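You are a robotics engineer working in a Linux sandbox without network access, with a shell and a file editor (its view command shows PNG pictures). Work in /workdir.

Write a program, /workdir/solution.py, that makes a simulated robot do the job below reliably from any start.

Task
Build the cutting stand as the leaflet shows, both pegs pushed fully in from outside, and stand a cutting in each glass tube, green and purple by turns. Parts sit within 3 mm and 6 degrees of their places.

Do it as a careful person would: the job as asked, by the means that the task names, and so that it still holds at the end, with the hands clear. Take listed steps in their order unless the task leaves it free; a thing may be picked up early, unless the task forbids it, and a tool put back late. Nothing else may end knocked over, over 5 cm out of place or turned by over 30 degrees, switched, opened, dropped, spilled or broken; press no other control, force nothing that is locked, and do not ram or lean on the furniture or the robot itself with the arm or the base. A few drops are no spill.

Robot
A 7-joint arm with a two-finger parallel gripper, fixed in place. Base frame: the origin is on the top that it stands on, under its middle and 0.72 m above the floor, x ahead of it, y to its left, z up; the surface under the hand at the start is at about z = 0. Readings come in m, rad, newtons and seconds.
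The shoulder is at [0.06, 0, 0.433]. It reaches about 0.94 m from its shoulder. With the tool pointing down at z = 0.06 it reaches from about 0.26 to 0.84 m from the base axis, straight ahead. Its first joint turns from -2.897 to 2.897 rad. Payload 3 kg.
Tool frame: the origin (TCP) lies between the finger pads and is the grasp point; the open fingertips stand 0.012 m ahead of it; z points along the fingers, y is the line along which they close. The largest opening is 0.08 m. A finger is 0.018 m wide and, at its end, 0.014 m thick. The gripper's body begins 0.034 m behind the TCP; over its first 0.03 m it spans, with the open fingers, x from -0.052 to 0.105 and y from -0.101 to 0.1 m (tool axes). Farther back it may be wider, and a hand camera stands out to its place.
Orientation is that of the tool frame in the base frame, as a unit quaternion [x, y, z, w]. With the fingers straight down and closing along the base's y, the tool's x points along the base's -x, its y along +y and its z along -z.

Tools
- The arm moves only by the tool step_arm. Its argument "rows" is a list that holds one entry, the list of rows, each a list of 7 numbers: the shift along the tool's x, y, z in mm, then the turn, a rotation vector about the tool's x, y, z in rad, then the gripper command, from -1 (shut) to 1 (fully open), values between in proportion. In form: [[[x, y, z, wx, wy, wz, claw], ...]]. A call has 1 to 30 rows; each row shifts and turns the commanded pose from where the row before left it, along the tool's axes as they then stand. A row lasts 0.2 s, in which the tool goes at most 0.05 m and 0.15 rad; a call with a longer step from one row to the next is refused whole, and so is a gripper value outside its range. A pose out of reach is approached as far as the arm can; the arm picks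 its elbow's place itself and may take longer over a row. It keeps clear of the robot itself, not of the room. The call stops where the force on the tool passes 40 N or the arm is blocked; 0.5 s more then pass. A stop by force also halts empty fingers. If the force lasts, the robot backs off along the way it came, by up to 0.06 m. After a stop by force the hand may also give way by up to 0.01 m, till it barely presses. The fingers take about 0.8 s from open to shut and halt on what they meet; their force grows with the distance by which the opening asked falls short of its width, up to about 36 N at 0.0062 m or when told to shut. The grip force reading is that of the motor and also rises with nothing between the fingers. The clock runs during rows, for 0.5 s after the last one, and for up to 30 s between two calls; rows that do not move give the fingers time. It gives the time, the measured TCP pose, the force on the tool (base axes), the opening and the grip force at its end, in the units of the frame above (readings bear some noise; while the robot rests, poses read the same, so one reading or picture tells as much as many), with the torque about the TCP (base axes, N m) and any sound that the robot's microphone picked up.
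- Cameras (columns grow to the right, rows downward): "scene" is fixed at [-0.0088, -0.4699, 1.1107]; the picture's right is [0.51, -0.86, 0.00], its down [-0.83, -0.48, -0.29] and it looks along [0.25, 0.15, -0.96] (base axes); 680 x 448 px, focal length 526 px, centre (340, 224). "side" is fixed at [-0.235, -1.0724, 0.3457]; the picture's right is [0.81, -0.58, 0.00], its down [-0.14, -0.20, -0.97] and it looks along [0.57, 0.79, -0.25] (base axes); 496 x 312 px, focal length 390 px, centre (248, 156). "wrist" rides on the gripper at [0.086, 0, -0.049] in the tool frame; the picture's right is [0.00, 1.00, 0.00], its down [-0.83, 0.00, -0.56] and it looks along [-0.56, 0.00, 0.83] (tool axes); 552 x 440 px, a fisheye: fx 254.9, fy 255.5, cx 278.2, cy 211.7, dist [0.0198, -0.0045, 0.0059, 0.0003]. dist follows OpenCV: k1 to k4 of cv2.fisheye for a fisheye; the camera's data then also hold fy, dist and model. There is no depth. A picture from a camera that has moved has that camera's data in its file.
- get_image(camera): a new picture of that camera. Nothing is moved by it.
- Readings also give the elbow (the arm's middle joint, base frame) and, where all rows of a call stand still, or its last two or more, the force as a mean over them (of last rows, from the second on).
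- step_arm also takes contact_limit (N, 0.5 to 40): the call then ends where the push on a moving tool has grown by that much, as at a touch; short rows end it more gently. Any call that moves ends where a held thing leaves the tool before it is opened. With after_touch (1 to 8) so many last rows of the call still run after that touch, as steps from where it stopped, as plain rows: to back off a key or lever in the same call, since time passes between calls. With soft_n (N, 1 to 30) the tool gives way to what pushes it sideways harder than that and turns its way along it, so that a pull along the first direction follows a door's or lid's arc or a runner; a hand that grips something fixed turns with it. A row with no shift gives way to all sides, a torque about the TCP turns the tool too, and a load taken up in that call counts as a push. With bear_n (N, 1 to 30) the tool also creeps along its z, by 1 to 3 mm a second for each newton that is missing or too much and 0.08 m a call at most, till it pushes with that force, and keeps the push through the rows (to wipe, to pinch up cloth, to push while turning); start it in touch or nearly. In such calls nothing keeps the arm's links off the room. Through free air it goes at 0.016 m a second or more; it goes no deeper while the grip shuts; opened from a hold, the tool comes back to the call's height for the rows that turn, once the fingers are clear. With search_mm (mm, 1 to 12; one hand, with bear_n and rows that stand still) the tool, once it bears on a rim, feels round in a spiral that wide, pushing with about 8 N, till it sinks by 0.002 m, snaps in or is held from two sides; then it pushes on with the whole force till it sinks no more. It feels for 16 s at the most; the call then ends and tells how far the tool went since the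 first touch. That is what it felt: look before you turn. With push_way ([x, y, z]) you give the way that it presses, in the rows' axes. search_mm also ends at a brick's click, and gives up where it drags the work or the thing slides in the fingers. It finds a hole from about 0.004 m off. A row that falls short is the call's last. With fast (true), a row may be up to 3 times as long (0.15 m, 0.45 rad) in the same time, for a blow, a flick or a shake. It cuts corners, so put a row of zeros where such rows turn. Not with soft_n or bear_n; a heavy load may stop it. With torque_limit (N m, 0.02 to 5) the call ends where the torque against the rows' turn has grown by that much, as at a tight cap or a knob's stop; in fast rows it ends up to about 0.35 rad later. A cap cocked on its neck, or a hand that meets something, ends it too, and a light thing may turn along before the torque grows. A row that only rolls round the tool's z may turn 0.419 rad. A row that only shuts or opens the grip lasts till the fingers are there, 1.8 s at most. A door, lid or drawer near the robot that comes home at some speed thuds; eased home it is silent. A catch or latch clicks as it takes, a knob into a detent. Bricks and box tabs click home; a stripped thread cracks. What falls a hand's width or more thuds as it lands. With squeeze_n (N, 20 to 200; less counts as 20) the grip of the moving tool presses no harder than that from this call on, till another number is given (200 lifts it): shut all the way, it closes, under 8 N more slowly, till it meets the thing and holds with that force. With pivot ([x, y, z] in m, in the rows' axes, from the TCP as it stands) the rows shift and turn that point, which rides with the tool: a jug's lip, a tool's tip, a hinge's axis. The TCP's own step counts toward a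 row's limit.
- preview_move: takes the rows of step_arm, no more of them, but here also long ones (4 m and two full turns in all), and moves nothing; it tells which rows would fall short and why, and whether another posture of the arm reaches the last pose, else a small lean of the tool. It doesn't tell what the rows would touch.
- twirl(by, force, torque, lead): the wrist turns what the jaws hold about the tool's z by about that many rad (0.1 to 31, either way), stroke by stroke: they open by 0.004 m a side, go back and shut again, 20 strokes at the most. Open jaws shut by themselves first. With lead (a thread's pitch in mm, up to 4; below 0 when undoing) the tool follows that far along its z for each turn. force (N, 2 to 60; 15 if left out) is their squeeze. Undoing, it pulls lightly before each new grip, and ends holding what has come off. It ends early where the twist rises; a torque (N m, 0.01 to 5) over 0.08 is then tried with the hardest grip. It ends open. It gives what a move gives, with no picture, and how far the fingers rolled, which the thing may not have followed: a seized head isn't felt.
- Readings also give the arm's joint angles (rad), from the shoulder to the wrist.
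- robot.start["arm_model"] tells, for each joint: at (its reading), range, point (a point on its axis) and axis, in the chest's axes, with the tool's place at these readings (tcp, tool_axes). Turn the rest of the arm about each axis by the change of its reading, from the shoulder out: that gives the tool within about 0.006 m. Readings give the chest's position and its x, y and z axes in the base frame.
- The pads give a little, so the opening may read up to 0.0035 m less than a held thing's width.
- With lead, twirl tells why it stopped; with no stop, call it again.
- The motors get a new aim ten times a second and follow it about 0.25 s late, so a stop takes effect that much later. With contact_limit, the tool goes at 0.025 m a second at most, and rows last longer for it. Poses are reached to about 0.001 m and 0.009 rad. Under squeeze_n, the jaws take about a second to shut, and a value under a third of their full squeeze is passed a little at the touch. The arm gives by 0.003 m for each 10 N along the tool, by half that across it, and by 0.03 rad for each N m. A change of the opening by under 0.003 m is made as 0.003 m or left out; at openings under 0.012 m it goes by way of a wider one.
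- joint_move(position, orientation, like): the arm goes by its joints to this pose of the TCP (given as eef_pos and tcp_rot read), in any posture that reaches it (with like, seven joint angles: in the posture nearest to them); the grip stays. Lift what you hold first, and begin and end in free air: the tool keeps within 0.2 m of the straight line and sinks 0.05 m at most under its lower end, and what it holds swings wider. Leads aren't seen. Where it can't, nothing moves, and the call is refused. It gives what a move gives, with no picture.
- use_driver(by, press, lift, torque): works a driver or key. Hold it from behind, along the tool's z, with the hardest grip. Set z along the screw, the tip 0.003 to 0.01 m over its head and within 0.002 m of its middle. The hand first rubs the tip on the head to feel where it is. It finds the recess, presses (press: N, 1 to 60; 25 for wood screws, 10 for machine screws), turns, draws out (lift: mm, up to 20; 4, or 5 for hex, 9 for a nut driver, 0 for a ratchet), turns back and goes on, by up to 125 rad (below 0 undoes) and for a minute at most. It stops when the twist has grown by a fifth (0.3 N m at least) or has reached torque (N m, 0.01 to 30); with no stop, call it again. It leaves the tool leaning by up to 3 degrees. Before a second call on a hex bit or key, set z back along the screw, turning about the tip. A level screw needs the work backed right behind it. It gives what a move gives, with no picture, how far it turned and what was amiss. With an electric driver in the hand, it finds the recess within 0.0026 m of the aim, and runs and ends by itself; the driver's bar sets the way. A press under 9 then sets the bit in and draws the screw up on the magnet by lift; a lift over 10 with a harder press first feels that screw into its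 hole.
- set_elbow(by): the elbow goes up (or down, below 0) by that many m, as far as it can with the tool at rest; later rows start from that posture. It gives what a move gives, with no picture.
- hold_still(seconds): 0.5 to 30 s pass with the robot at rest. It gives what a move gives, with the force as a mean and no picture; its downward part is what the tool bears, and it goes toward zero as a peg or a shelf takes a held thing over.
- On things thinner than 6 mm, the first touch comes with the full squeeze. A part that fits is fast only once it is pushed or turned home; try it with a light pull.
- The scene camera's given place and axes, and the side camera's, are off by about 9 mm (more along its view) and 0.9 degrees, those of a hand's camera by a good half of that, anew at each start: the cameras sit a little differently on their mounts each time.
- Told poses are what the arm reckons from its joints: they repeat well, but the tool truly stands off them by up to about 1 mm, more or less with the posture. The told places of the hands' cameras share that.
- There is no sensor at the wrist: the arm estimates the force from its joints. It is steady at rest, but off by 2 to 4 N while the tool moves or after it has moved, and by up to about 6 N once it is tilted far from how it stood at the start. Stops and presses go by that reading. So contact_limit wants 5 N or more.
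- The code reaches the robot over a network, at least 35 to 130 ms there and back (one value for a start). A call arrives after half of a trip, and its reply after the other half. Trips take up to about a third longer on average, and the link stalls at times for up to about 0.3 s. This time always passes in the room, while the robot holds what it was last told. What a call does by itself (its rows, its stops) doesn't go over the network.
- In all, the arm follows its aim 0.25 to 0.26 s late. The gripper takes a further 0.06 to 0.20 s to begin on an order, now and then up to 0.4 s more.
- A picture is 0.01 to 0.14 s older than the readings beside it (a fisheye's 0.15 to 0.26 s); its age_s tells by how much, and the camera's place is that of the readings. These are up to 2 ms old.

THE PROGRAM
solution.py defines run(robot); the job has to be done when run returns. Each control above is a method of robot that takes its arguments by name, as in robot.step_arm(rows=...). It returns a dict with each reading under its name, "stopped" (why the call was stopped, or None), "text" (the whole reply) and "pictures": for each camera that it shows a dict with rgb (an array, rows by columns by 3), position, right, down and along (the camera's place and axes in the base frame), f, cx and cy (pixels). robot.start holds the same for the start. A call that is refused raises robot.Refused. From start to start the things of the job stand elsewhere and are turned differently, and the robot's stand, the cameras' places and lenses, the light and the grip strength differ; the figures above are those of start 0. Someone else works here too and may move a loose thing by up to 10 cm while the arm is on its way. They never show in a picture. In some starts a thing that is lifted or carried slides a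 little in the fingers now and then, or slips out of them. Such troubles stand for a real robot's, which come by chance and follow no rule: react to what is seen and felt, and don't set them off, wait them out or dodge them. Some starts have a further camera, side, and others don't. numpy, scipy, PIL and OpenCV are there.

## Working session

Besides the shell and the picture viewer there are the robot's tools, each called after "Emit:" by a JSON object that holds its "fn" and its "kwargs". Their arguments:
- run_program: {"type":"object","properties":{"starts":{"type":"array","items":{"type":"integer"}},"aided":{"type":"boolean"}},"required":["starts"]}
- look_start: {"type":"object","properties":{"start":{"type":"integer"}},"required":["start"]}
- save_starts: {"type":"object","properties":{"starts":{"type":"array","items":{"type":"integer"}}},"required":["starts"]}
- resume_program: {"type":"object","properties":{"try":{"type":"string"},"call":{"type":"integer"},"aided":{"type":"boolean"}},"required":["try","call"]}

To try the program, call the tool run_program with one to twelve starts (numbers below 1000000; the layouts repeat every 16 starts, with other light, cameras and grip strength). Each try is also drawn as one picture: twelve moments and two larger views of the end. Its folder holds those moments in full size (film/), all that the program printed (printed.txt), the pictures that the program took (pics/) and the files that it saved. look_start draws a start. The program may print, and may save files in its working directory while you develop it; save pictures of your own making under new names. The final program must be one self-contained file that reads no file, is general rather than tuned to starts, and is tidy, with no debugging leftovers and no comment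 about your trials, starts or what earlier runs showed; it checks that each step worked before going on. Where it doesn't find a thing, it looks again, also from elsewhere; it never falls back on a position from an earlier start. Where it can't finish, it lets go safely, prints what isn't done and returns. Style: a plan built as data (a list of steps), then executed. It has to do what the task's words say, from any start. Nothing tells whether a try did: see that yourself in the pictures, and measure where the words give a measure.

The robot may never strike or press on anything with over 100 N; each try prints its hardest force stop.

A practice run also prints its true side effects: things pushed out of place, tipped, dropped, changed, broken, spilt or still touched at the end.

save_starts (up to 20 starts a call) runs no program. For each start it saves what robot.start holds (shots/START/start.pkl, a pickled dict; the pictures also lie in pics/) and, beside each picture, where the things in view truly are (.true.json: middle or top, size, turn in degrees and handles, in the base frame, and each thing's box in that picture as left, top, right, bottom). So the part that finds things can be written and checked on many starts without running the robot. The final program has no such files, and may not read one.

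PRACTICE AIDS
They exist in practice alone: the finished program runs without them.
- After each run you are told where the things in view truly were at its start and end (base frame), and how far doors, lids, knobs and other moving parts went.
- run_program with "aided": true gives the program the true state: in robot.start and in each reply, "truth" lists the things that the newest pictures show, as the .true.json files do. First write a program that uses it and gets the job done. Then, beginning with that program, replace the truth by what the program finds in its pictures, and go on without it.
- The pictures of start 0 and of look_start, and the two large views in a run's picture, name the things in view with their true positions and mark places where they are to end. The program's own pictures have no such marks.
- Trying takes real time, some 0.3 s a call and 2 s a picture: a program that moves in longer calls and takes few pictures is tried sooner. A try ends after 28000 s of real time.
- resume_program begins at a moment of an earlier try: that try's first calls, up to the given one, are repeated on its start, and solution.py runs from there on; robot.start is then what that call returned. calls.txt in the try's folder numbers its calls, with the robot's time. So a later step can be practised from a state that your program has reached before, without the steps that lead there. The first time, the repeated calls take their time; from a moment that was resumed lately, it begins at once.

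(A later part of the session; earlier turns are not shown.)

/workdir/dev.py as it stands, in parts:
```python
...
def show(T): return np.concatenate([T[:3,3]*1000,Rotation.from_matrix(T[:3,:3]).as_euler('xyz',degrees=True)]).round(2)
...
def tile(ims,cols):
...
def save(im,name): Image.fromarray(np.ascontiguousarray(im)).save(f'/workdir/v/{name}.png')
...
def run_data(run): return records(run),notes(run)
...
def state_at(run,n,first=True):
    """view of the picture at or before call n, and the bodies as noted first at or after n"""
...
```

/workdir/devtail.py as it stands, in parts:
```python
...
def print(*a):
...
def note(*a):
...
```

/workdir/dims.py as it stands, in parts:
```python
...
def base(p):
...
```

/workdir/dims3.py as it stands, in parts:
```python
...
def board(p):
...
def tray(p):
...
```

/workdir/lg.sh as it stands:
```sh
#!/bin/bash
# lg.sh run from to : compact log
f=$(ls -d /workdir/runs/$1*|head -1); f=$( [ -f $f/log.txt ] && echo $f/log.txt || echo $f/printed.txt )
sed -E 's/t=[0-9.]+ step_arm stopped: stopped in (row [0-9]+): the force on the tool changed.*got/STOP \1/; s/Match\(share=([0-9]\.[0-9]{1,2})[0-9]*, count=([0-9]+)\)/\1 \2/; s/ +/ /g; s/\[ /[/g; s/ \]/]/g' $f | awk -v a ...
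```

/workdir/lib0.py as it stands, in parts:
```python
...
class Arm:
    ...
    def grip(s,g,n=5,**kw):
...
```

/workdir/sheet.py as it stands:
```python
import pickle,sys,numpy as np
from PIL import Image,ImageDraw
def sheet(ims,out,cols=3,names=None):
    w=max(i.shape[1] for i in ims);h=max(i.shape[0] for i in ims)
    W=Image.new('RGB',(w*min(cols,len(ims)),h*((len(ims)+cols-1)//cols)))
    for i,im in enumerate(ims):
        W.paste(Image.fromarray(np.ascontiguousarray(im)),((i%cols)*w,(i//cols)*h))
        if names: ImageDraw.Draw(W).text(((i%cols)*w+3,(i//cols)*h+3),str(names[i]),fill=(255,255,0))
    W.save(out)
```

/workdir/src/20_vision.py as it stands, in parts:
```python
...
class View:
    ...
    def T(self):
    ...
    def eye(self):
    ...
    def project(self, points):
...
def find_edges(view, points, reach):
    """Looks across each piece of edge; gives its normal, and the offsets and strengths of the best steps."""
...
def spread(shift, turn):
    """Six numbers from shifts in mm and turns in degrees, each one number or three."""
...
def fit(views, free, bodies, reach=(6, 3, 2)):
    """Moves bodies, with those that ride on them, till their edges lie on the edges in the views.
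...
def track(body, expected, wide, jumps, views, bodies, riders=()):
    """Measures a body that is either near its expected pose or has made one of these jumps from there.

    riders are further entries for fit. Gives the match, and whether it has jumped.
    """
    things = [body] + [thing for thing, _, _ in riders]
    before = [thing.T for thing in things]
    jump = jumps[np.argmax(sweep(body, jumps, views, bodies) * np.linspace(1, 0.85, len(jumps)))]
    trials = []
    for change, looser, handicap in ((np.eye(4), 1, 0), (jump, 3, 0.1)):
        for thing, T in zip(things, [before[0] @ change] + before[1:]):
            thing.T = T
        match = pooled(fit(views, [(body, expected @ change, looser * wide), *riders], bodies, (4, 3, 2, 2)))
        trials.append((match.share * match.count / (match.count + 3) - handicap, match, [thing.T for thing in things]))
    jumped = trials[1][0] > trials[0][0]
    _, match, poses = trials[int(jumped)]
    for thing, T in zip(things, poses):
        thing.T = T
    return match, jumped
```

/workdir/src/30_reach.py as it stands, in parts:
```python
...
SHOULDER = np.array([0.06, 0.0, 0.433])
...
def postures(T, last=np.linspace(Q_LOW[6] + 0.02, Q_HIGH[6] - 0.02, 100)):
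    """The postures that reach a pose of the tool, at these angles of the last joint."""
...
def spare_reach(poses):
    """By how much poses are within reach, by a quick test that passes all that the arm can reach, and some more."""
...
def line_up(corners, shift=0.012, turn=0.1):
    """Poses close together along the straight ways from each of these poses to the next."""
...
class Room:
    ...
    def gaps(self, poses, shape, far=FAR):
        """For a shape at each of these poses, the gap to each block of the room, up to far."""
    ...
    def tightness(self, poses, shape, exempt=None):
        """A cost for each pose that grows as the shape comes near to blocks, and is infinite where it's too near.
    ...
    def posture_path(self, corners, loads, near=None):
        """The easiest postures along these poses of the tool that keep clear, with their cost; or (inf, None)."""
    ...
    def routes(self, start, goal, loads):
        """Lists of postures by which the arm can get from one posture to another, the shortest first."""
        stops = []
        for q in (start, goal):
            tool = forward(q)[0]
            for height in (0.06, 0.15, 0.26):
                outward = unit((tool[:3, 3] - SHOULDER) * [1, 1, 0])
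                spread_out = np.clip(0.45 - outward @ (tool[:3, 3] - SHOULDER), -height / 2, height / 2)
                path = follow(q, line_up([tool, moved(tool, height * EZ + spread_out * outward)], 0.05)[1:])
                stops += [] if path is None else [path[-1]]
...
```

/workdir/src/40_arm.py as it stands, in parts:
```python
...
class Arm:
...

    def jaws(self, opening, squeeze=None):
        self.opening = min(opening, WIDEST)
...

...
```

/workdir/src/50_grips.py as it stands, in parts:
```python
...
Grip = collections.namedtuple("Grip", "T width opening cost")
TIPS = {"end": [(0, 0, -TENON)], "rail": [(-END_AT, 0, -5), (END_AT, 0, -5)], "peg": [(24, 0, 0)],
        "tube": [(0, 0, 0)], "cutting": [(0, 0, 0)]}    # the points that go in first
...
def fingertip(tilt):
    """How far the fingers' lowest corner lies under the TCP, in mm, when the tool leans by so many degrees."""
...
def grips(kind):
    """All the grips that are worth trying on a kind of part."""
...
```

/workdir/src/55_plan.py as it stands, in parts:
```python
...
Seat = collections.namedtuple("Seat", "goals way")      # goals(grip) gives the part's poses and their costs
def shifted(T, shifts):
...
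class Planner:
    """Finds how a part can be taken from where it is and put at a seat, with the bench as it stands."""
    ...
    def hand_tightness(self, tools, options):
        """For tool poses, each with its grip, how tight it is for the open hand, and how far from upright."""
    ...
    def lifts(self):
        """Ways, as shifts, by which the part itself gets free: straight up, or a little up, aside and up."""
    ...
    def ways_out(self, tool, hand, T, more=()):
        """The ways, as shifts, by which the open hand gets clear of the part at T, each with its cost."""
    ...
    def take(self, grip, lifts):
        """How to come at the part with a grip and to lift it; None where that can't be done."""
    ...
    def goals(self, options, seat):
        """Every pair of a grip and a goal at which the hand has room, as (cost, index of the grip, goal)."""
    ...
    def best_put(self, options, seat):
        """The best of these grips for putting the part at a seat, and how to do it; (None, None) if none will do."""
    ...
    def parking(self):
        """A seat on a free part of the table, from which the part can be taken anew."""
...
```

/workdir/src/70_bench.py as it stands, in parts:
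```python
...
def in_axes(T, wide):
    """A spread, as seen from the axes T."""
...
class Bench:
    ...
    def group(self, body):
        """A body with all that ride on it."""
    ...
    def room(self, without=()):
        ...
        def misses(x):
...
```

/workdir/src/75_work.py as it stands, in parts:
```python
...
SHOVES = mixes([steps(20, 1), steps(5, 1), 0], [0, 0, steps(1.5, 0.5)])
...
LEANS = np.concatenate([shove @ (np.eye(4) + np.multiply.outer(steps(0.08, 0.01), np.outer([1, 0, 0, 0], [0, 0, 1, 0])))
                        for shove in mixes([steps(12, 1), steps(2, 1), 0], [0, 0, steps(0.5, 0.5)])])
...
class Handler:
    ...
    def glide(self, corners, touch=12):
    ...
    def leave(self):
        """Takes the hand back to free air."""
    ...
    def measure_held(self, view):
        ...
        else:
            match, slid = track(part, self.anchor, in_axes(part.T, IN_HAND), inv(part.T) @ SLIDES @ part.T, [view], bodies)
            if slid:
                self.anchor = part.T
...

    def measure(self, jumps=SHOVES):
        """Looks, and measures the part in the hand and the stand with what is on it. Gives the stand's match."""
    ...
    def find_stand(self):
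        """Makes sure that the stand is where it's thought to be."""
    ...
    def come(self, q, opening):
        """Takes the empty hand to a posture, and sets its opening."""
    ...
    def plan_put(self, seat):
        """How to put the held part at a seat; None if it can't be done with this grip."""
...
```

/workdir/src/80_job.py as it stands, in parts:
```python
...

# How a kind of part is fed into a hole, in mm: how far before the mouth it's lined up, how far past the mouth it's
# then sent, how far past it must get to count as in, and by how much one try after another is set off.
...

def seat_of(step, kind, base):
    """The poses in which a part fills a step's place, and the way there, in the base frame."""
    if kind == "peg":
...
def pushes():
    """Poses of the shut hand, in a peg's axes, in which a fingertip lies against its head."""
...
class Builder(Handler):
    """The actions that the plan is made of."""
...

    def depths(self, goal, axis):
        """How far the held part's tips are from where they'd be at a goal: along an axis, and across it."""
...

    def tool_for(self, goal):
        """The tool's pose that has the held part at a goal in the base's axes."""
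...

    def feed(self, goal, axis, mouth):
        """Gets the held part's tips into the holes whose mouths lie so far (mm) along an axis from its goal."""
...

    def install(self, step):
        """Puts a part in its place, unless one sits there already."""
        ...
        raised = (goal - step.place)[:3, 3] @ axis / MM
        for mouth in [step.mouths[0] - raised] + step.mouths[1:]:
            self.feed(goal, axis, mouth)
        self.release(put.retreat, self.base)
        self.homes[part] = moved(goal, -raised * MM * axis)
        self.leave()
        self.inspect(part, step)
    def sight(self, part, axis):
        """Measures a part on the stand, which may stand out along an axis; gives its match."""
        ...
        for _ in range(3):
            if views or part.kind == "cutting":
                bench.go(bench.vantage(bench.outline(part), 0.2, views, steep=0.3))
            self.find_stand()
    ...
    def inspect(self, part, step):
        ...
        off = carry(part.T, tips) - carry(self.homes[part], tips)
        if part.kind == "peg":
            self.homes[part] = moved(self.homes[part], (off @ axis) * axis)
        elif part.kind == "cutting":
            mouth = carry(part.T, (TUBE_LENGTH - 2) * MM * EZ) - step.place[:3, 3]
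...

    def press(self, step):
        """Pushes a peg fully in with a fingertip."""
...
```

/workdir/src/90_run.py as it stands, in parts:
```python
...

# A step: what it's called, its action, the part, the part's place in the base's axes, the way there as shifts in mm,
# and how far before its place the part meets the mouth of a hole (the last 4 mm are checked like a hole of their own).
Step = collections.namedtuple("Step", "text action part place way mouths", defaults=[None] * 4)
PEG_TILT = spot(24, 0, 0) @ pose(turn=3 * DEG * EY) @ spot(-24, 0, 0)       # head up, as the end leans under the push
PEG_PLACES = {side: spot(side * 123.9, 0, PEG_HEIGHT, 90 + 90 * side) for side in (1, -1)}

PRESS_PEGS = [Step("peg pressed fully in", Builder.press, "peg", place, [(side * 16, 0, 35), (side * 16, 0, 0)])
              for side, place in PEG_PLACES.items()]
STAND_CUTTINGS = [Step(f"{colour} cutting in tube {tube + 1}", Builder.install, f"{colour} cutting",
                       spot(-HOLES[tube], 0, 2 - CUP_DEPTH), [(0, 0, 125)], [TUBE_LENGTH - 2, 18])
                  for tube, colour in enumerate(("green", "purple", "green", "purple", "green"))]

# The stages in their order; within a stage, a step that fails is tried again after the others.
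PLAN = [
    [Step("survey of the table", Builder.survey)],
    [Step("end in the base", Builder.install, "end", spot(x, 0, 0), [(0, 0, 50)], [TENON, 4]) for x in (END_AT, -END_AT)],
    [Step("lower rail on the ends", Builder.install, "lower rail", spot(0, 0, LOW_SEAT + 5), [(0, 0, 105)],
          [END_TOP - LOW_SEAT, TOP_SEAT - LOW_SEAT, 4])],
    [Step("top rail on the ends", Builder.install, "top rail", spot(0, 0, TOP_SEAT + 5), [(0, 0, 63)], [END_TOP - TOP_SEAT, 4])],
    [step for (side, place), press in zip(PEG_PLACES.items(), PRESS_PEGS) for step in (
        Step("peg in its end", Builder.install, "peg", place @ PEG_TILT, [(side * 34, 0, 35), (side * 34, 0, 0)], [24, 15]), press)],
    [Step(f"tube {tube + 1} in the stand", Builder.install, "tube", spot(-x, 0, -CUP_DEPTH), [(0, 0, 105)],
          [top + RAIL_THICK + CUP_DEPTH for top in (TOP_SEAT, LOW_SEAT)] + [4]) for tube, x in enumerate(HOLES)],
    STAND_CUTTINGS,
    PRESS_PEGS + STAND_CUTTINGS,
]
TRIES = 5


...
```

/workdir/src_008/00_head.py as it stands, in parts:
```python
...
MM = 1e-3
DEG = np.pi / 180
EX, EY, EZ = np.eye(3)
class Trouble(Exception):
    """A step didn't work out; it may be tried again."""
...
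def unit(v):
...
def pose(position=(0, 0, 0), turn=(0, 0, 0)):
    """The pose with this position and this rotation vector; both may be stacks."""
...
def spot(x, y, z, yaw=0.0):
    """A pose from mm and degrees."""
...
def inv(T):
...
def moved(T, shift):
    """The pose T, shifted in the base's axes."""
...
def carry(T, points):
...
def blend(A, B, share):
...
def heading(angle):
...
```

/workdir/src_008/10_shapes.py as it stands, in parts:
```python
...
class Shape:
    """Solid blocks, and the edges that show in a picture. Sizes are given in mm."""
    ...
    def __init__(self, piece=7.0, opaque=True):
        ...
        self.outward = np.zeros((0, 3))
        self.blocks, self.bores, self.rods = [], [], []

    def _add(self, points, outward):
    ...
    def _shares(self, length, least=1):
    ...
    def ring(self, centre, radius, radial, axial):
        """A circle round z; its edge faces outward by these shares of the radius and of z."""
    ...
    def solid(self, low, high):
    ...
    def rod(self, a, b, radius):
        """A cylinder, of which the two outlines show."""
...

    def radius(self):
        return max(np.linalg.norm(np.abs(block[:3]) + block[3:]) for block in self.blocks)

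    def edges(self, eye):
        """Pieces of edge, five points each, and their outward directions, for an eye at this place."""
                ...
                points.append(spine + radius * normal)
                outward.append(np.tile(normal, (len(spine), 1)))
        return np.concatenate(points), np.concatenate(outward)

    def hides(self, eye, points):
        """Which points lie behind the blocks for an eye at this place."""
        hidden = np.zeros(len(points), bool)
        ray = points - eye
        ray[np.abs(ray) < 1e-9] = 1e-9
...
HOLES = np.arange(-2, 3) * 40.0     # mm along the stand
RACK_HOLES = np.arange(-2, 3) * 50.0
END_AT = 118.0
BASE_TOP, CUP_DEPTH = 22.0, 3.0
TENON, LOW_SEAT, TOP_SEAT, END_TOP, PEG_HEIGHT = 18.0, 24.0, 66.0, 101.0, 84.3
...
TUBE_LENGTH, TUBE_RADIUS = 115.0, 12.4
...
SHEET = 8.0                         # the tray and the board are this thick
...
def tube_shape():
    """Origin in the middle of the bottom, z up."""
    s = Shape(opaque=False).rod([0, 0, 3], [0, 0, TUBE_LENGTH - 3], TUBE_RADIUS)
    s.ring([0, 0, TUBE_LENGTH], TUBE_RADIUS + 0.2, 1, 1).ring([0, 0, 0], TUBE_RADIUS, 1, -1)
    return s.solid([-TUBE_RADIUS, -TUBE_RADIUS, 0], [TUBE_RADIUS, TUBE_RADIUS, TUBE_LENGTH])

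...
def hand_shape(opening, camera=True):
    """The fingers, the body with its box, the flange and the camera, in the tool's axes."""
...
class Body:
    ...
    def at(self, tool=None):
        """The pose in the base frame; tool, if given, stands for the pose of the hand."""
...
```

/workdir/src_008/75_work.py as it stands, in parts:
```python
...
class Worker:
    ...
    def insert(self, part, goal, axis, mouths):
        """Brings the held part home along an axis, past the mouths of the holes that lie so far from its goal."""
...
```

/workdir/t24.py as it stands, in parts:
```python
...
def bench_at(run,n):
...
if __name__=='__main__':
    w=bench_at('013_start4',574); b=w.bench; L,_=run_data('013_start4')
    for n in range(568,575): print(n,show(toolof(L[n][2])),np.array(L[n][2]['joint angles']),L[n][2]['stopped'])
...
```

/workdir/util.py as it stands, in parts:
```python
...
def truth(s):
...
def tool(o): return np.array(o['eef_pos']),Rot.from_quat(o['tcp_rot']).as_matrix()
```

View /workdir/v/ov.png

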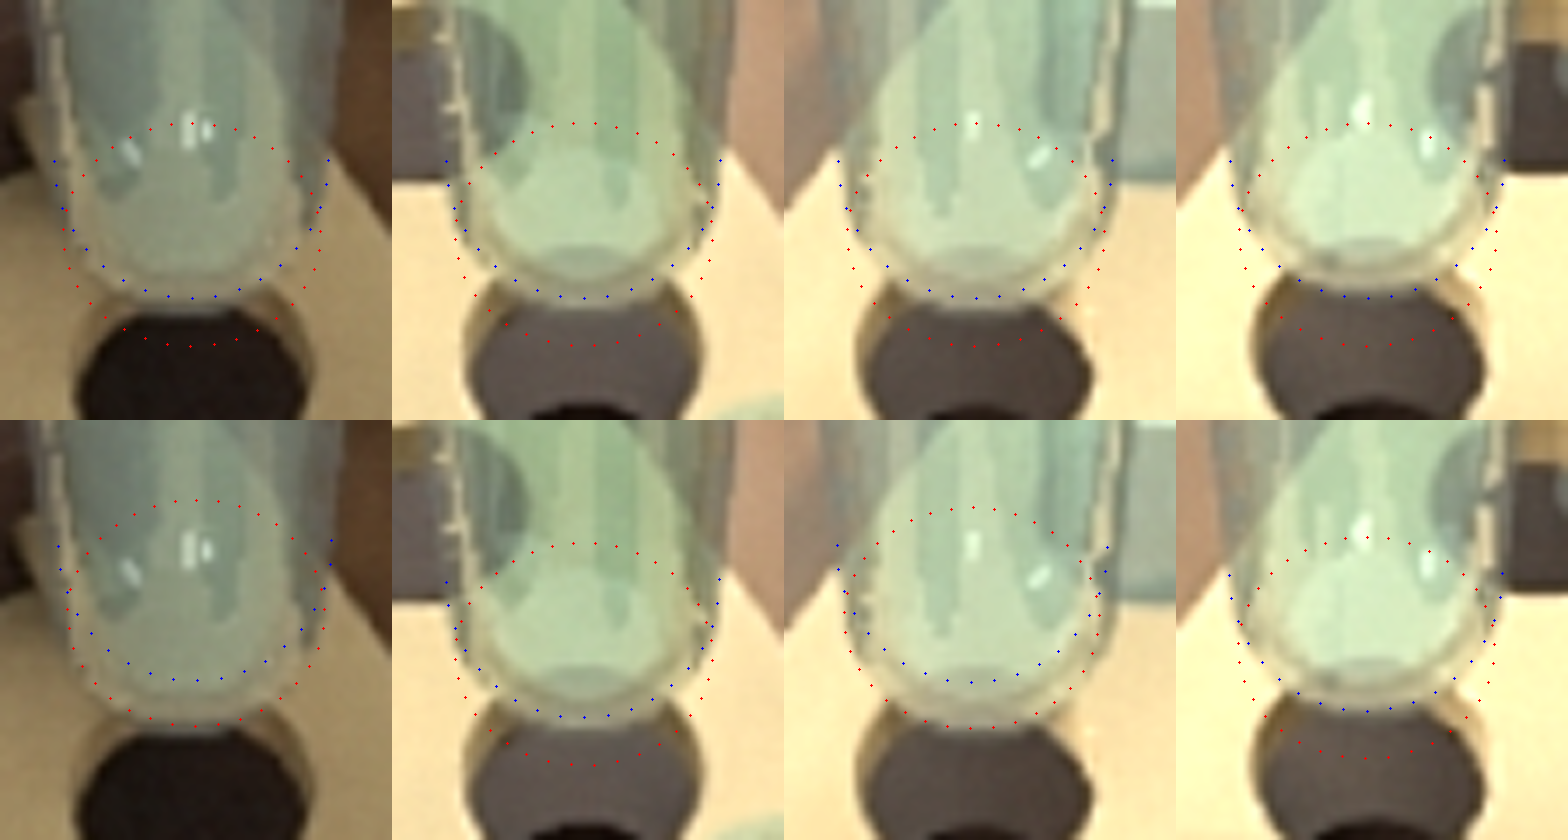

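```bash
cd /workdir && python - <<'E'
import re
p='src/10_shapes.py'; s=open(p).read()
s=s.replace("""        self.blocks, self.bores, self.rods = [], [], []
""","""        self.blocks, self.bores, self.rods, self.feet = [], [], [], []
""")
s=s.replace('''    def radius(self):
        return max(''','''    def foot(self, radius, fillet):
        """The rounded lower end of a cylinder that stands on the origin."""
        self.feet.append((np.pi * self._shares(np.pi * radius, 8)[..., None], radius * MM, fillet * MM))
        return self

    def radius(self):
        return max(''')
s=s.replace('''                outward.append(np.tile(normal, (len(spine), 1)))
''','''                outward.append(np.tile(normal, (len(spine), 1)))
        for angle, radius, fillet in self.feet:
            side = unit(np.cross(eye, EZ))
            normal = np.cos(angle) * side + np.sin(angle) * np.cross(unit(eye), side)
            points.append((radius - fillet) * unit(normal * [1, 1, 0]) + fillet * (normal + EZ))
            outward.append(normal[:, 2])
''')
open(p,'w').write(s)
E
python - <<'E'
from dev import *
L,N=run_data('013_start4')
def shape(R,fil,lip,lipz=115,inner=None):
    s=Shape(opaque=False).rod([0,0,fil],[0,0,100],R).foot(R,fil); s.ring([0,0,lipz],lip,1,1)
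    return s.solid([-R,-R,0],[R,R,115])
res={}
for n,g in ((292,288),(295,0),(485,481),(488,0),(513,509),(516,0),(578,569),(581,0)):
    v,B=state_at('013_start4',n); t=[b for b in B if b.par=='hand'][0]
    st=[x for x in N if x[0]>=n][0][2]; grip=Grip(*st['grip']); t.T=inv(grip.T)
    out=[]
    t.shape=shape(12.4,10,13.2)
    m=fit([v],[(t,inv(grip.T),in_axes(t.T,spread([.5,.5,.5],.5)))],B,(3,2,2))[t]
    P,o=t.shape.edges(carry(inv(t.at()),v.eye)); W=carry(t.at(),P)
    nrm,where,stg=find_edges(v,W,3)
    ow=(v.project(carry(t.at(),P[:,2]+1e-3*o))-v.project(W[:,2])); k=(ow*nrm).sum(1)
    off=where[:,0]/k
    nr=len(t.shape.points)
    print(n,show(t.T@grip.T),round(m.share,2))
    np.set_printoptions(precision=1)
    print('   ring',off[:nr],'\n   rod',off[nr:-8].reshape(2,-1).mean(0),'\n   foot',off[-8:],stg[-8:,0])
    np.set_printoptions(precision=2)
E
```

```text
292 [ 0.13  0.21 -0.74 -0.    0.03  0.  ] 0.72
   ring [ 0.5  0.1  0.2  0.4  0.2  0.5  0.4  0.4  0.  -0.5  2.6  2.1] 
   rod [ 0.1 -0.6  0.1 -0.4  0.2  0.6  0.2  0.2  0.1  0.1  0.1  0.4  0.1] 
   foot [-1.2 -0.5  0.2  1.1  0.9 -0.  -1.1  0. ] [1.  0.9 1.  1.  1.  0.9 0.5 1. ]
295 [ 0.52  0.26 -0.16  0.05 -0.12 -0.  ] 0.73
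   ring [ 3.5 -0.5  0.7  1.   0.9  1.   1.1  0.7 -1.   4.   2.7  2.3] 
   rod [-1.4 -1.5 -0.5 -0.5  0.5 -0.  -0.1  0.1  0.2  0.1  0.1  0.3 -0.6] 
   foot [-1.2  0.7  1.4  0.4  0.5  0.2 -0.1  1.2] [1.  0.9 1.  1.  1.  1.  1.  1. ]
485 [ 1.28  0.32  0.28  0.2  -0.62  0.  ] 0.89
   ring [ 0.   0.1 -0.1 -0.   0.1  0.5 -0.3  2.  -0.1  1.4  0.1 -0. ] 
   rod [-0.9 -0.8 -0.8 -0.5  0.  -0.1  0.7  0.  -0.   0.  -0.6  0.3 -0. ] 
   foot [-0.1  0.1 -0.1 -0.2 -0.2  0.1  0.1  0.1] [1.  1.  1.  1.  1.  0.9 1.  1. ]
488 [ 0.5   0.41 -0.15  0.26 -0.16  0.  ] 0.78
   ring [-0.6  0.1  0.   0.8 -0.3  9.2 -3.1 -2.3 -3.  25.3 -0.1 -0.5] 
   rod [ 0.   0.1  0.  -0.2 -0.7 -0.2  0.1  0.1  0.1  0.1 -0.4  0.4  0.2] 
   foot [ 0.1 -0.1  0.  -0.1  0.   0.1  1.4  0.1] [1. 1. 1. 1. 1. 1. 1. 1.]
513 [ 0.45  0.08 -0.46  0.26 -0.03  0.  ] 0.84
   ring [ 0.   0.1 -0.7  0.2  0.2  0.4 -1.6 -1.5  1.7 -0.1  0.3 -0.1] 
   rod [-0.9 -1.  -1.3 -0.4  0.   0.1 -0.7 -0.2  0.2 -0.2 -0.1  0.6  0.6] 
   foot [-0.1  0.2  0.1  0.1  0.3 -0.   0.3  0.4] [1.  1.  1.  1.  1.  0.9 0.9 1. ]
516 [ 0.4   0.06 -0.47  0.23 -0.11 -0.  ] 0.79
   ring [ 0.   0.1  0.1  0.1  0.6  1.   1.  -1.7  1.7 -0.1  0.2 -0. ] 
   rod [ 0.1  0.1  0.1 -0.5 -1.  -0.4  0.2 -0.7 -0.7 -0.7 -0.4  0.7  0.7] 
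   foot [ 0.2 -0.1  0.4  0.9  0.9  0.6  1.3  0.5] [1. 1. 1. 1. 1. 1. 1. 1.]
578 [-0.83  0.17 -0.36  0.05  0.33  0.  ] 0.66
   ring [ 0.9  0.8  0.8  1.1 -0.2  2.3  0.3  0.9  0.1  0.5  0.7  0.7] 
   rod [-0.6 -0.5 -0.1 -0.5  0.   0.   0.1  0.  -0.6 -0.1 -0.7  0.  -0.2] 
   foot [-0.2 -0.3 -0.8 -0.9 -1.  -0.9 -0.2  0. ] [1.  1.  1.  1.  1.  0.9 0.9 1. ]
581 [-0.8   0.15 -0.33  0.04  0.37  0.  ] 0.69
   ring [0.9 0.9 0.8 0.9 4.8 2.3 0.4 1.1 0.  0.5 0.7 0.8] 
   rod [-0.   0.1 -0.1 -0.6 -0.5 -0.5  0.1 -0.7 -0.7 -0.1 -0.   0.  -0.2] 
   foot [-0.1  1.4 -0.8 -1.2 -1.2 -0.7 -0.6  0.1] [1. 1. 1. 1. 1. 1. 1. 1.]
```

```bash
cd /workdir && python - <<'E'
from dev import *
L,N=run_data('013_start4')
ims=[]
for n in (292,485,578):
    v,B=state_at('013_start4',n)
    st=[x for x in N if x[0]>=n][0][2]; grip=Grip(*st['grip']); W=v.tool@inv(grip.T)
    c=v.project(carry(W,[0,0,.113])).astype(int); z=6
    im=np.clip(v.rgb[c[1]-30:c[1]+24,c[0]-46:c[0]+46]*1.2,0,255).astype(np.uint8)
    im=cv2.resize(im,None,fx=z,fy=z,interpolation=cv2.INTER_CUBIC)
    def dots(P,col):
        for u in (v.project(carry(W,P*MM))-(c-[46,30])+.5)*z-.5: cv2.circle(im,tuple(int(x) for x in u),1,col,-1)
    a=np.arange(0,360,10)*DEG
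    dots(np.c_[13.6*np.cos(a),13.6*np.sin(a),115+0*a],(255,0,0))
    dots(np.c_[11.4*np.cos(a),11.4*np.sin(a),115+0*a],(0,0,255))
    ims.append(im[::-1,::-1])
save(tile(ims,3),'ov')
E
python - <<'E'
import sys; sys.path.insert(0,'/workdir')
from util import truth
print([x for x in truth(4) if 'tube' in x['name']][:2])
E
```

```text
[{'name': 'glass tube', 'centre': [0.335, 0.59, 0.066], 'size': [0.025, 0.024, 0.115], 'yaw': 90.0, 'tilt': 0, 'foot_top_z': [0.008, 0.123], 'box': [504, 107, 545, 138]}, {'name': 'glass tube', 'centre': [0.335, 0.64, 0.066], 'size': [0.025, 0.024, 0.115], 'yaw': 90.0, 'tilt': 0, 'foot_top_z': [0.008, 0.123], 'box': [519, 113, 558, 143]}]
```

View /workdir/v/ov.png

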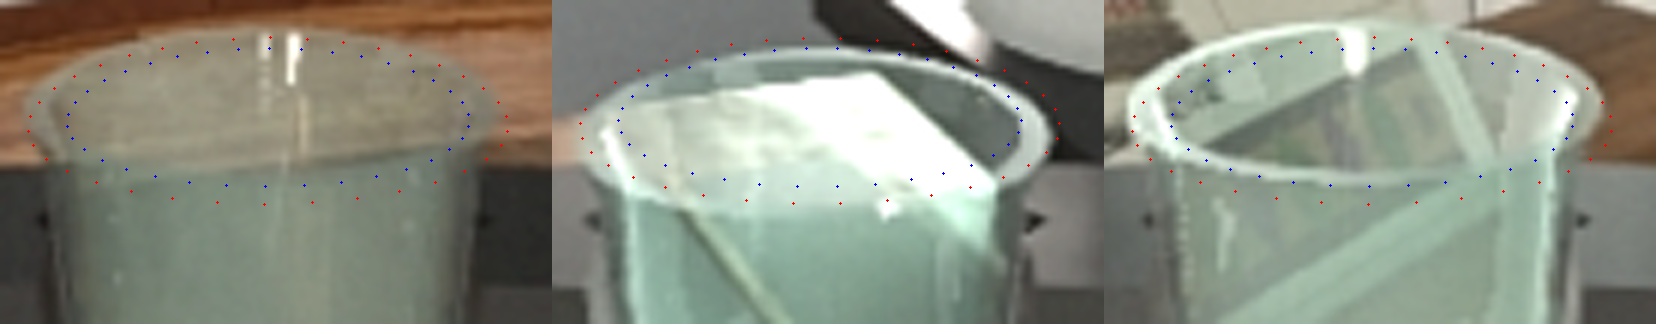

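```bash
cd /workdir && cp -r src /tmp/src_013 && python - <<'E'
def edit(p,*pairs):
    s=open(p).read()
    for a,b in pairs:
        assert s.count(a)==1,(p,a,s.count(a))
        s=s.replace(a,b)
    open(p,'w').write(s)
open('/workdir/ed.py','w').write('''def edit(p,*pairs):
    import glob
    p=glob.glob('/workdir/src/'+p+'*')[0]
    s=open(p).read()
    for a,b in pairs:
        assert s.count(a)==1,(p,a,s.count(a))
        s=s.replace(a,b)
    open(p,'w').write(s)
def between(p,a,b,new):
    import glob
    p=glob.glob('/workdir/src/'+p+'*')[0]
    s=open(p).read()
    assert s.count(a)==1,(p,a,s.count(a))
    i=s.index(a); j=s.index(b,i) if b else len(s)
    open(p,'w').write(s[:i]+new+s[j:])
''')
from ed import edit,between
edit('10',("""    s = Shape(opaque=False).rod([0, 0, 3], [0, 0, TUBE_LENGTH - 3], TUBE_RADIUS)
    s.ring([0, 0, TUBE_LENGTH], TUBE_RADIUS + 0.2, 1, 1).ring([0, 0, 0], TUBE_RADIUS, 1, -1)
""","""    s = Shape(opaque=False).rod([0, 0, 10], [0, 0, TUBE_LENGTH - 5], TUBE_RADIUS).foot(TUBE_RADIUS, 10)
    s.ring([0, 0, TUBE_LENGTH], 13.5, 1, 1).ring([0, 0, TUBE_LENGTH], 12, -1, 1)
"""))
edit('20',("""    for change, looser, handicap in ((np.eye(4), 1, 0), (jump, 3, 0.1)):""","""    for change, least, handicap in ((np.eye(4), 0, 0), (jump, spread(1, 0.6), 0.1)):"""),
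 ("looser * wide","np.maximum(wide, least)"))
edit('30',("""            for height in (0.06, 0.15, 0.26):
                outward = unit((tool[:3, 3] - SHOULDER) * [1, 1, 0])
                spread_out = np.clip(0.45 - outward @ (tool[:3, 3] - SHOULDER), -height / 2, height / 2)
""","""            for height, most in ((0.06, 0), (0.15, 0.08), (0.26, 0.16)):
                outward = unit((tool[:3, 3] - SHOULDER) * [1, 1, 0])
                spread_out = np.clip(0.45 - outward @ (tool[:3, 3] - SHOULDER), -most, most)
"""))
edit('40',("""    def jaws(self, opening, squeeze=None):""",'''    def land(self, T, tip, axis, tolerances):
        """Goes to T, and comes at it anew along an axis till a tip is as near to its place as the tolerances ask.

        tip is in the tool's axes; each tolerance is a direction, divided by the miss that is allowed along it.
        """
        way = [T]
        for _ in range(8):
            self.aim = blend(self.aim, self.T, 0.4)
            if not self.glide(way, touch=10, rest=True):
                return False
            note("      land", (carry(self.T, tip) - carry(T, tip)) @ tolerances.T)  # dev
            if np.linalg.norm(tolerances @ (carry(self.T, tip) - carry(T, tip))) < 1:
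                break
            way = [moved(T, 0.002 * axis), T]
        return True

    def jaws(self, opening, squeeze=None):'''))
edit('75',("""        else:
            match, slid = track(part, self.anchor,""","""        elif len(view.edges(part, bodies)) < 8:
            return
        else:
            match, slid = track(part, self.anchor,"""))
between('80',"# How a kind of part is fed","def seat_of",'''# A mouth that a part's tips have to get into, in mm: how far before the part's place it lies, how far before it the
# part is lined up, how far past it the part is then sent, how far past it a tip must get to count as in, and by how
# much one try after another is set off in the two directions across the way.
Gate = collections.namedtuple("Gate", "mouth hover plunge passed strides")
PECKS = [0.6 * np.sqrt(k) * heading(2.4 * k)[:2] for k in [0, *range(24)]]
PEG_TILT = spot(24, 0, 0) @ pose(turn=3 * DEG * EY) @ spot(-24, 0, 0)       # head up, as the end leans under the push
PEG_OUT = 1.2 * MM      # a peg that stands out farther is pressed again


def posed(goal, tips, shifts, lead):
    """The goal, turned and shifted so that its tips are off by these shifts; the leading tip exactly so."""
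    points = carry(goal, tips)
    span = points[-1] - points[0]
    turn = np.cross(span, shifts[-1] - shifts[0]) / max(span @ span, 1e-9)
    return pose(points[lead] + shifts[lead], turn) @ pose(-points[lead]) @ goal


''')
between('80',"    def depths(self","    def tool_for",'''    def misses(self, goal):
        """How far the held part's tips are from where they'd be at a goal, in the base's axes."""
        tips = np.array(TIPS[self.part.kind]) * MM
        return carry(inv(self.stand) @ self.part.at(), tips) - carry(goal, tips)

''')
between('80',"    def feed(self","    def install",'''    def line_up_at(self, goal, lead, axis, tolerances):
        """Brings the held part to a goal in free air, till the picture shows its leading tip there."""
        tip, axes = np.array(TIPS[self.part.kind][lead]) * MM, self.base.T[:3, :3]
        for _ in range(3):
            self.arm.land(self.tool_for(goal), carry(self.part.T, tip), axes @ axis, tolerances @ axes.T)
            self.measure()
            note("  before", self.misses(goal).ravel() / MM)  # dev
            if np.linalg.norm(tolerances @ self.misses(goal)[lead]) < 2:
                break

    def feed(self, goal, axis, gate, aside):
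        """Gets the held part's tips through a gate, one after the other. aside keeps where each of them went in."""
        tips = np.array(TIPS[self.part.kind]) * MM
        across = np.array([v for v in np.eye(3) if abs(v @ axis) < 0.5])
        tolerances = across / (0.55 * MM * np.array(gate.strides))[:, None]
        strides = np.where(np.array(gate.strides) > min(gate.strides), 0, gate.strides) * MM
        stroke, centres = (gate.hover + gate.plunge) * MM, aside.copy()
        pecks, waiting = [iter(PECKS) for _ in tips], np.ones(len(tips), bool)
        while waiting.any():
            lead = np.argmin(np.linalg.norm(carry(self.part.T, tips), axis=1) + ~waiting)
            peck = next(pecks[lead], None)
            if peck is None:
                raise Trouble(f"the {self.part.name} doesn't go in")
            aside[lead] = centres[lead] + strides * peck @ across
            heights = (gate.mouth + gate.hover) * MM + stroke * np.where(waiting, np.arange(len(tips)) != lead, -1)
            before = posed(goal, tips, aside + np.outer(heights, axis), lead)
            note("  gate", gate.mouth, "tip", lead, aside[lead] / MM)  # dev
            self.line_up_at(before, lead, axis, tolerances)
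            self.glide([moved(self.arm.aim, -stroke * self.base.T[:3, :3] @ axis)], 7)
            self.measure()
            note("  inside", self.misses(moved(goal, gate.mouth * MM * axis)).ravel() / MM)  # dev
            waiting = self.misses(goal) @ axis > (gate.mouth - gate.passed) * MM

    def send_home(self, goal, axis, gates):
        """Feeds the held part through the gates, and on to its goal as far as it goes without force."""
        tips = np.array(TIPS[self.part.kind]) * MM
        aside = np.zeros_like(tips)
        for gate in gates:
            self.feed(goal, axis, gate, aside)
        for _ in range(3):
            if (self.misses(goal) @ axis).max() < 1.5 * MM or self.part.kind == "peg":
                break
            self.arm.aim = blend(self.arm.aim, self.arm.T, 0.4)
            self.glide([self.tool_for(posed(goal, tips, aside, 0))], 7)
            self.measure()
            note("  home", self.misses(goal).ravel() / MM)  # dev

''')
edit('80',("""        for mouth in [step.mouths[0] - raised] + step.mouths[1:]:
            self.feed(goal, axis, mouth)
""","""        self.send_home(goal, axis, [gate._replace(mouth=gate.mouth - raised) for gate in step.gates])
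"""),
("""            if views or part.kind == "cutting":
""","""            if views or part.kind in ("peg", "cutting"):
"""),
("""        if part.kind == "peg":
            self.homes[part] = moved(self.homes[part], (off @ axis) * axis)
        elif part.kind == "cutting":""","""        if part.kind == "peg":
            self.press(part, step)
        elif part.kind == "cutting":"""),
("""        self.homes[part] = moved(goal, -raised * MM * axis)
""","""        self.homes[part] = moved(goal, -raised * MM * axis)
"""))
between('80',"    def press(self",None,'''    def press(self, peg, step):
        """Pushes a peg fully in with a fingertip. A head that hangs before the rail's end is lifted on the way."""
        axis, way = unit(step.way[-1]), np.array(step.way) * MM
        for beyond in (6, 8, 10, None):
            out = (peg.T - step.place)[:3, 3] @ axis
            note("  peg out", out / MM)  # dev
            if out < PEG_OUT:
                return
            start = list(way - (0.034 - out - 0.008) * axis)
            seat = Seat(lambda grip: ([self.base.T @ step.place], [0.0]), list(start @ self.base.T[:3, :3].T))
            push, put = Planner(self.bench, peg).best_put(pushes(), seat)
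            if put is None or beyond is None:
                break
            self.come(put.q, 0.0)
            self.find_stand()
            up = (out > 0.011) * 0.003 * EZ
            shifts = start + [(out - 0.003) * axis, (out - 0.004) * axis + up, up - beyond * MM * axis]
            tools = [self.base.T @ moved(step.place, shift) @ push.T for shift in shifts]
            self.way_out = tools[1::-1]
            self.glide(tools, 10)
            self.leave()
            self.sight(peg, axis)
        raise Trouble("the peg doesn't go fully in")
''')
between('90',"# A step: what","STAND_CUTTINGS = [",'''# A step: what it's called, its action, the part, the part's place in the base's axes, the way there as shifts in mm,
# and the gates on that way.
Step = collections.namedtuple("Step", "text action part place way gates", defaults=[None] * 4)
SNUG = (3.5, 5, 2.5)

LOCK_RAIL = [Step("peg fully in its end", Builder.install, "peg", spot(side * 123.9, 0, PEG_HEIGHT, 90 + 90 * side),
                  [(side * 34, 0, 35), (side * 34, 0, 0)], [Gate(24, 4, 12, 3.5, (0.9, 0.9)), Gate(14, 3, 16, 4, (0.9, 0.9))])
             for side in (1, -1)]
''')
between('90',"STAND_CUTTINGS = [","TRIES",'''STAND_CUTTINGS = [Step(f"{colour} cutting in tube {tube + 1}", Builder.install, f"{colour} cutting",
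                       spot(-HOLES[tube], 0, 2 - CUP_DEPTH), [(0, 0, 135)], [Gate(TUBE_LENGTH - 2, 12, 20, 10, (4, 4))])
                  for tube, colour in enumerate(("green", "purple", "green", "purple", "green"))]

# The stages in their order; within a stage, a step that fails is tried again after the others.
PLAN = [
    [Step("survey of the table", Builder.survey)],
    [Step("end in the base", Builder.install, "end", spot(x, 0, 0), [(0, 0, 50)], [Gate(TENON, *SNUG, (0.6, 0.6))])
     for x in (END_AT, -END_AT)],
    [Step("lower rail on the ends", Builder.install, "lower rail", spot(0, 0, LOW_SEAT + 5), [(0, 0, 105)],
          [Gate(END_TOP - LOW_SEAT, *SNUG, (0.55, 3)), Gate(TOP_SEAT - LOW_SEAT, *SNUG, (2, 0.45))])],
    [Step("top rail on the ends", Builder.install, "top rail", spot(0, 0, TOP_SEAT + 5), [(0, 0, 63)],
          [Gate(END_TOP - TOP_SEAT, *SNUG, (0.55, 1.5))])],
    LOCK_RAIL,
    [Step(f"tube {tube + 1} in the stand", Builder.install, "tube", spot(-x, 0, -CUP_DEPTH), [(0, 0, 135)],
          [Gate(seat + 5, 11, 8, 4, (1.2, 1.2)) for seat in (TOP_SEAT, LOW_SEAT)]) for tube, x in enumerate(HOLES)],
    STAND_CUTTINGS,
    LOCK_RAIL + STAND_CUTTINGS,
]
''')
E
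sed -n '/def install/,/def sight/p' src/80_job.py
```

```text
    def install(self, step):
        """Puts a part in its place, unless one sits there already."""
        self.tidy_up()
        if self.occupant(step):
            self.inspect(self.occupant(step), step)
            return
        if self.part and self.fumbles > 1:
            self.park()
        self.fumbles *= self.part is not None
        kind = next(part.kind for part in self.bench.parts if part.name == step.part)
        if self.base not in self.bench.bodies and not self.bench.search(self.base):
            raise Trouble("the stand is nowhere to be seen")
        put = self.bring(step.part, seat_of(step, kind, self.base.T))
        part, goal, way = self.part, inv(self.base.T) @ put.goal, np.array(step.way) * MM
        self.bench.go(put.q)
        self.find_stand()
        self.fumbles += 1
        self.way_out = [self.tool_for(moved(goal, shift)) for shift in way[::-1]]
        self.glide(self.way_out[::-1], 10)
        axis = unit(way[-1])
        raised = (goal - step.place)[:3, 3] @ axis / MM
        self.send_home(goal, axis, [gate._replace(mouth=gate.mouth - raised) for gate in step.gates])
        self.release(put.retreat, self.base)
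        self.homes[part] = moved(goal, -raised * MM * axis)
        self.leave()
        self.inspect(part, step)

    def sight(self, part, axis):
```

```bash
cd /workdir && python - <<'E'
from ed import edit,between
edit('80',("""# part is lined up, how far past it the part is then sent, how far past it a tip must get to count as in, and by how
# much one try after another is set off in the two directions across the way.
Gate = collections.namedtuple("Gate", "mouth hover plunge passed strides")""",
"""# part is lined up, how far past it the part is then sent, how far past it a tip must get to count as in, and the play
# in the two directions across the way. Where the play is least, one try after another is set off by about that much.
Gate = collections.namedtuple("Gate", "mouth hover plunge passed play")"""),
("np.array(gate.strides))[:, None]","np.array(gate.play))[:, None]"),
("np.where(np.array(gate.strides) > min(gate.strides), 0, gate.strides) * MM","np.equal(gate.play, min(gate.play)) * min(gate.play) * MM"),
("self.misses(goal)[lead]) < 2:","self.misses(goal)[lead]) < 1.6:"),
("""        self.send_home(goal, axis, [gate""","""        tilt = step.place @ PEG_TILT @ inv(step.place) if kind == "peg" else np.eye(4)
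        self.send_home(tilt @ goal, axis, [gate"""),
("""        axis, way = unit(step.way[-1]), np.array(step.way) * MM
        for beyond""","""        axis = unit(step.way[-1])
        for beyond"""),
("start = list(way - (0.034 - out - 0.008) * axis)","start = [(out + 0.008) * axis + height * EZ for height in (0.035, 0)]"),
("(TUBE_LENGTH - 2) * MM * EZ","(TUBE_LENGTH - 3) * MM * EZ"))
edit('90',("2 - CUP_DEPTH), [(0, 0, 135)], [Gate(TUBE_LENGTH - 2,","4 - CUP_DEPTH), [(0, 0, 135)], [Gate(TUBE_LENGTH - 4,"))
edit('75',("def measure(self, jumps=SHOVES):","def measure(self):"),
("""        riders = [(body, home""","""        jumps = LEANS if self.part and self.part.kind == "peg" else SHOVES
        riders = [(body, home"""))
E
./lg.sh 013_start7 | grep -n "no place" | head -3; ./lg.sh 013_start7 | grep -E "===|no place" | tail -8;  ./lg.sh 013_start5 195 230 | cut -c1-140
```

```text
338:lower rail on the ends: no place to put the lower rail down
340:lower rail on the ends: no place to put the lower rail down
342:lower rail on the ends: no place to put the lower rail down
[289] === step lower rail on the ends t 347.4 cpu 74
lower rail on the ends: no place to put the lower rail down
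[290] === step lower rail on the ends t 353.4 cpu 75
lower rail on the ends: no place to put the lower rail down
[290] === step lower rail on the ends t 353.4 cpu 75
lower rail on the ends: no place to put the lower rail down
[290] === step lower rail on the ends t 353.4 cpu 75
lower rail on the ends: no place to put the lower rail down
[197] stand 0.88 324 False [410.95 -316.54 21.39 0.1 0.01 -1.23] lean -0.0
[197] sight peg 0.91 17 [0.04 -0.01 0.01 -1.65 0.06 0.25]
[197] peg out -0.03674286600435783
[197] === step peg in its end t 322.5 cpu 66
[197] take peg True 3.0 [-17. 0. 8.85 180. 15. 0.]
[200] recognise peg 0.42 29 [-0.53 -10.58 -0.04 -0.06 -0.18 -3.23]
peg in its end: the peg isn't where it was
[200] === step peg pressed fully in t 328.5 cpu 66
[206] candidate peg 0.56 0.61 48 [192.24 -332.94 15.44 0.37 -0.66 173.83]
[206] candidate peg 0.88 0.96 44 [192.7 -330.5 14.2 -0.04 -1.8 155.66]
[206] candidate peg 0.53 0.58 43 [189.73 -317.4 14.63 0.1 -0.3 168.8]
[206] candidate peg 0.69 0.74 51 [188.53 -330.1 28.8 -3.16 -3.57 157.35]
[206] candidate peg 0.53 0.61 28 [115.46 -217.83 7.73 1.8 0.51 -176.15]
[206] candidate peg 0.45 0.52 24 [117.33 -342.23 7.72 -0.59 -0.55 -179.72]
[206] candidate peg 0.56 0.60 57 [114.29 -223.21 20.95 -0.4 0.12 176.39]
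[206] candidate peg 0.44 0.51 26 [177.22 -386.16 7.34 -0.15 0.71 96.49]
[206] candidate peg 0.59 0.75 15 [42. -217.78 6.84 0.08 0.09 -178.72]
[206] candidate peg 0.0 0.0 0 [178.53 -291.57 14.9 0. 0. 90.]
[206] candidate peg 0.47 0.54 28 [176.7 -350.2 8.62 -1.45 -0.92 -91.5]
[206] candidate peg 0.39 0.63 7 [169.62 -294.19 7.19 0.38 -0.23 97.69]
[206] candidate peg 0.59 0.64 46 [204.51 -325.69 17.26 0.32 -4.15 62.47]
[206] search peg True [192.7 -330.5 14.2 -0.04 -1.8 155.66]
peg pressed fully in: there is no peg to press
[206] === step peg in its end t 337.1 cpu 68
[206] take peg True 4.7 [-17. 0. 8.85 180. 15. 0.]
[210] recognise peg 0.92 32 [3.49 -0.51 3.11 0.47 1.2 -0.26]
peg in its end: the peg has moved
[210] === step peg pressed fully in t 343.6 cpu 68
peg pressed fully in: there is no peg to press
[210] === step peg in its end t 343.6 cpu 68
peg in its end: no way to take the peg
[210] === step peg pressed fully in t 343.6 cpu 69
peg pressed fully in: there is no peg to press
[210] === step peg in its end t 343.6 cpu 69
peg in its end: no way to take the peg
[210] === step peg pressed fully in t 343.6 cpu 69
peg pressed fully in: there is no peg to press
Not done: peg in its end; peg pressed fully in; tube 1 in the stand; tube 2 in the stand; tube 3 in the stand; tube 4 in the stand; tube 5 i
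real 418 cpu 69
```

```bash
cd /workdir && cat > t25.py <<'E'
from t24 import *
w=bench_at('013_start7',290); b=w.bench; part=w.part
print(show(part.at()), show(part.T@w.grip.T))
pl=Planner(b,part); seat=pl.parking(); g=w.grip._replace(T=inv(part.T))
G,C=seat.goals(g); print(len(G)); print([show(x)[:3] for x in G[::12]], np.array(C)[::12])
E=pl.goals([g],seat); print(len(E))
tools=np.array(G)@g.T; print(spare_reach(tools).round(2)[:12]); print(pl.room.gaps(tools,hand_shape(g.opening)).min(1)*1000)
w=bench_at('013_start5',210); b=w.bench
peg=[p for p in b.parts if p.name=='peg' and p not in w.homes][0]; print(show(inv(b.tray.T)@peg.at()))
pl=Planner(b,peg); print(pl.lifts()[:2])
O=grips('peg'); tools=peg.at()@np.array([g.T for g in O]); c=pl.hand_tightness(tools,O); print(np.isfinite(c).sum())
for i in np.nonzero(np.isfinite(c))[0][:10]: print(show(O[i].T),c[i],pl.take(O[i],pl.lifts()) is not None)
E
python t25.py
```

```text
[344.7   53.17 166.6    0.65 -13.66  40.63] [  3.7    0.    -5.13  -0.76 -13.37  -0.11]
48
[array([285.49, 282.02,   6.2 ]), array([280.63, 223.5 ,   6.2 ]), array([318.67, 312.28,   6.2 ]), array([313.81, 253.76,   6.2 ])] [1.543 2.961 3.527 3.798]
0
[0.31 0.28 0.28 0.3  0.33 0.3  0.24 0.19 0.18 0.23 0.28 0.33]
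[ -9.986  -9.986  -9.986  -9.986  -9.986  -9.986  -9.986  -9.986  -9.986  -9.986  -9.986  -9.986  -9.986  -9.986  -9.986  -9.986  -9.986  -9.986  -9.986 -11.711  -9.986
  -9.986  -9.986  -9.986  -9.986  -9.986  -9.986  -9.986  -9.986  -9.986  -9.986  -9.986  -9.986  -9.986  -9.986  -9.986  -9.986  -9.986  -9.986  -9.986  -9.986  -9.986
  -9.986  -9.986  -9.986  -9.986  -9.986  -9.986]
[-50.05 -90.88  17.73   0.44  -0.55  64.49]
[(np.float64(0.0), [array([0.   , 0.   , 0.012]), array([0.   , 0.   , 0.062])]), (np.float64(1.15), [array([0.   , 0.   , 0.012]), array([-0.027,  0.012,  0.012]), array([-0.027,  0.012,  0.062])])]
2
[  4.     0.     8.85 180.    15.    90.  ] 1.178331162917976 False
[  4.     0.     8.85 180.   -15.   -90.  ] 1.1783311629179785 False
```

```bash
cd /workdir && python - <<'E'
from ed import edit,between
edit('55',("""        self.outside = bench.room([part] + bench.group(bench.base))
""","""        self.outside = bench.room([part] + bench.group(bench.base) + [bench.board] * (part.kind == "tube"))
"""),
("""        bench, part = self.bench, self.part
        row = np""","""        bench, part = self.bench, self.part
        if part.kind == "tube":
            holes = [bench.board.T @ spot(x, 0, SHEET + 1, yaw) for x in RACK_HOLES for yaw in range(0, 360, 30)]
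            return Seat(lambda grip: (holes, np.zeros(len(holes))), [0.125 * EZ])
        row = np"""),
('''"""A seat on a free part of the table, from which the part can be taken anew."""''','''"""A seat on a free part of the table, or for a tube in its rack, from which the part can be taken anew."""'''),
("""            goals.append(moved(T, spots[index] - middles[0] * [1, 1, 0] + (1.2 * MM - lowest) * EZ))
            costs.append(cost[index] - 30 * lowest + (part.kind == "cutting") * (1 + T[:3, 2] @ unit(spots[index])))
""","""            for drop in np.array([1.2, 7, 14, 24]) * MM:
                goals.append(moved(T, spots[index] - middles[0] * [1, 1, 0] + (drop - lowest) * EZ))
                costs.append(cost[index] - 30 * lowest + 300 * drop + (part.kind == "cutting") * (1 + T[:3, 2] @ unit(spots[index])))
"""))
E
cat > t25.py <<'E'
from t24 import *
w=bench_at('013_start7',290); b=w.bench; part=w.part
p=w.plan_put(Planner(b,part).parking()); print(show(p.goal),p.cost)
w=bench_at('013_start5',210); b=w.bench
peg=[p for p in b.parts if p.name=='peg' and p not in w.homes][0]; 
for dz in (0,-.003):
    peg.T[2,3]+=dz
    pl=Planner(b,peg); lifts=pl.lifts()
    O=grips('peg'); tools=peg.at()@np.array([g.T for g in O]); c=pl.hand_tightness(tools,O); print(np.isfinite(c).sum())
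    for i in np.nonzero(np.isfinite(c))[0][:10]:
        g=O[i]; tool=tools[i]; hand=hand_shape(g.opening)
        print(show(g.T),round(c[i],1),pl.take(g,lifts) is not None, pl.room.tightness(line_up(shifted(tool,[0*EZ]+lifts[0][1]),.008),hand_shape(g.width)).max(),len(list(pl.ways_out(tool,hand,peg.at()))), len(postures(tool)), pl.room.posture_path([tool],[(hand,np.eye(4))])[0])
print(show(peg.at()))
E
python t25.py
```

```text
Traceback (most recent call last):
  File "/workdir/t25.py", line 3, in <module>
    p=w.plan_put(Planner(b,part).parking()); print(show(p.goal),p.cost)
                                                        ^^^^^^
AttributeError: 'NoneType' object has no attribute 'goal'
```

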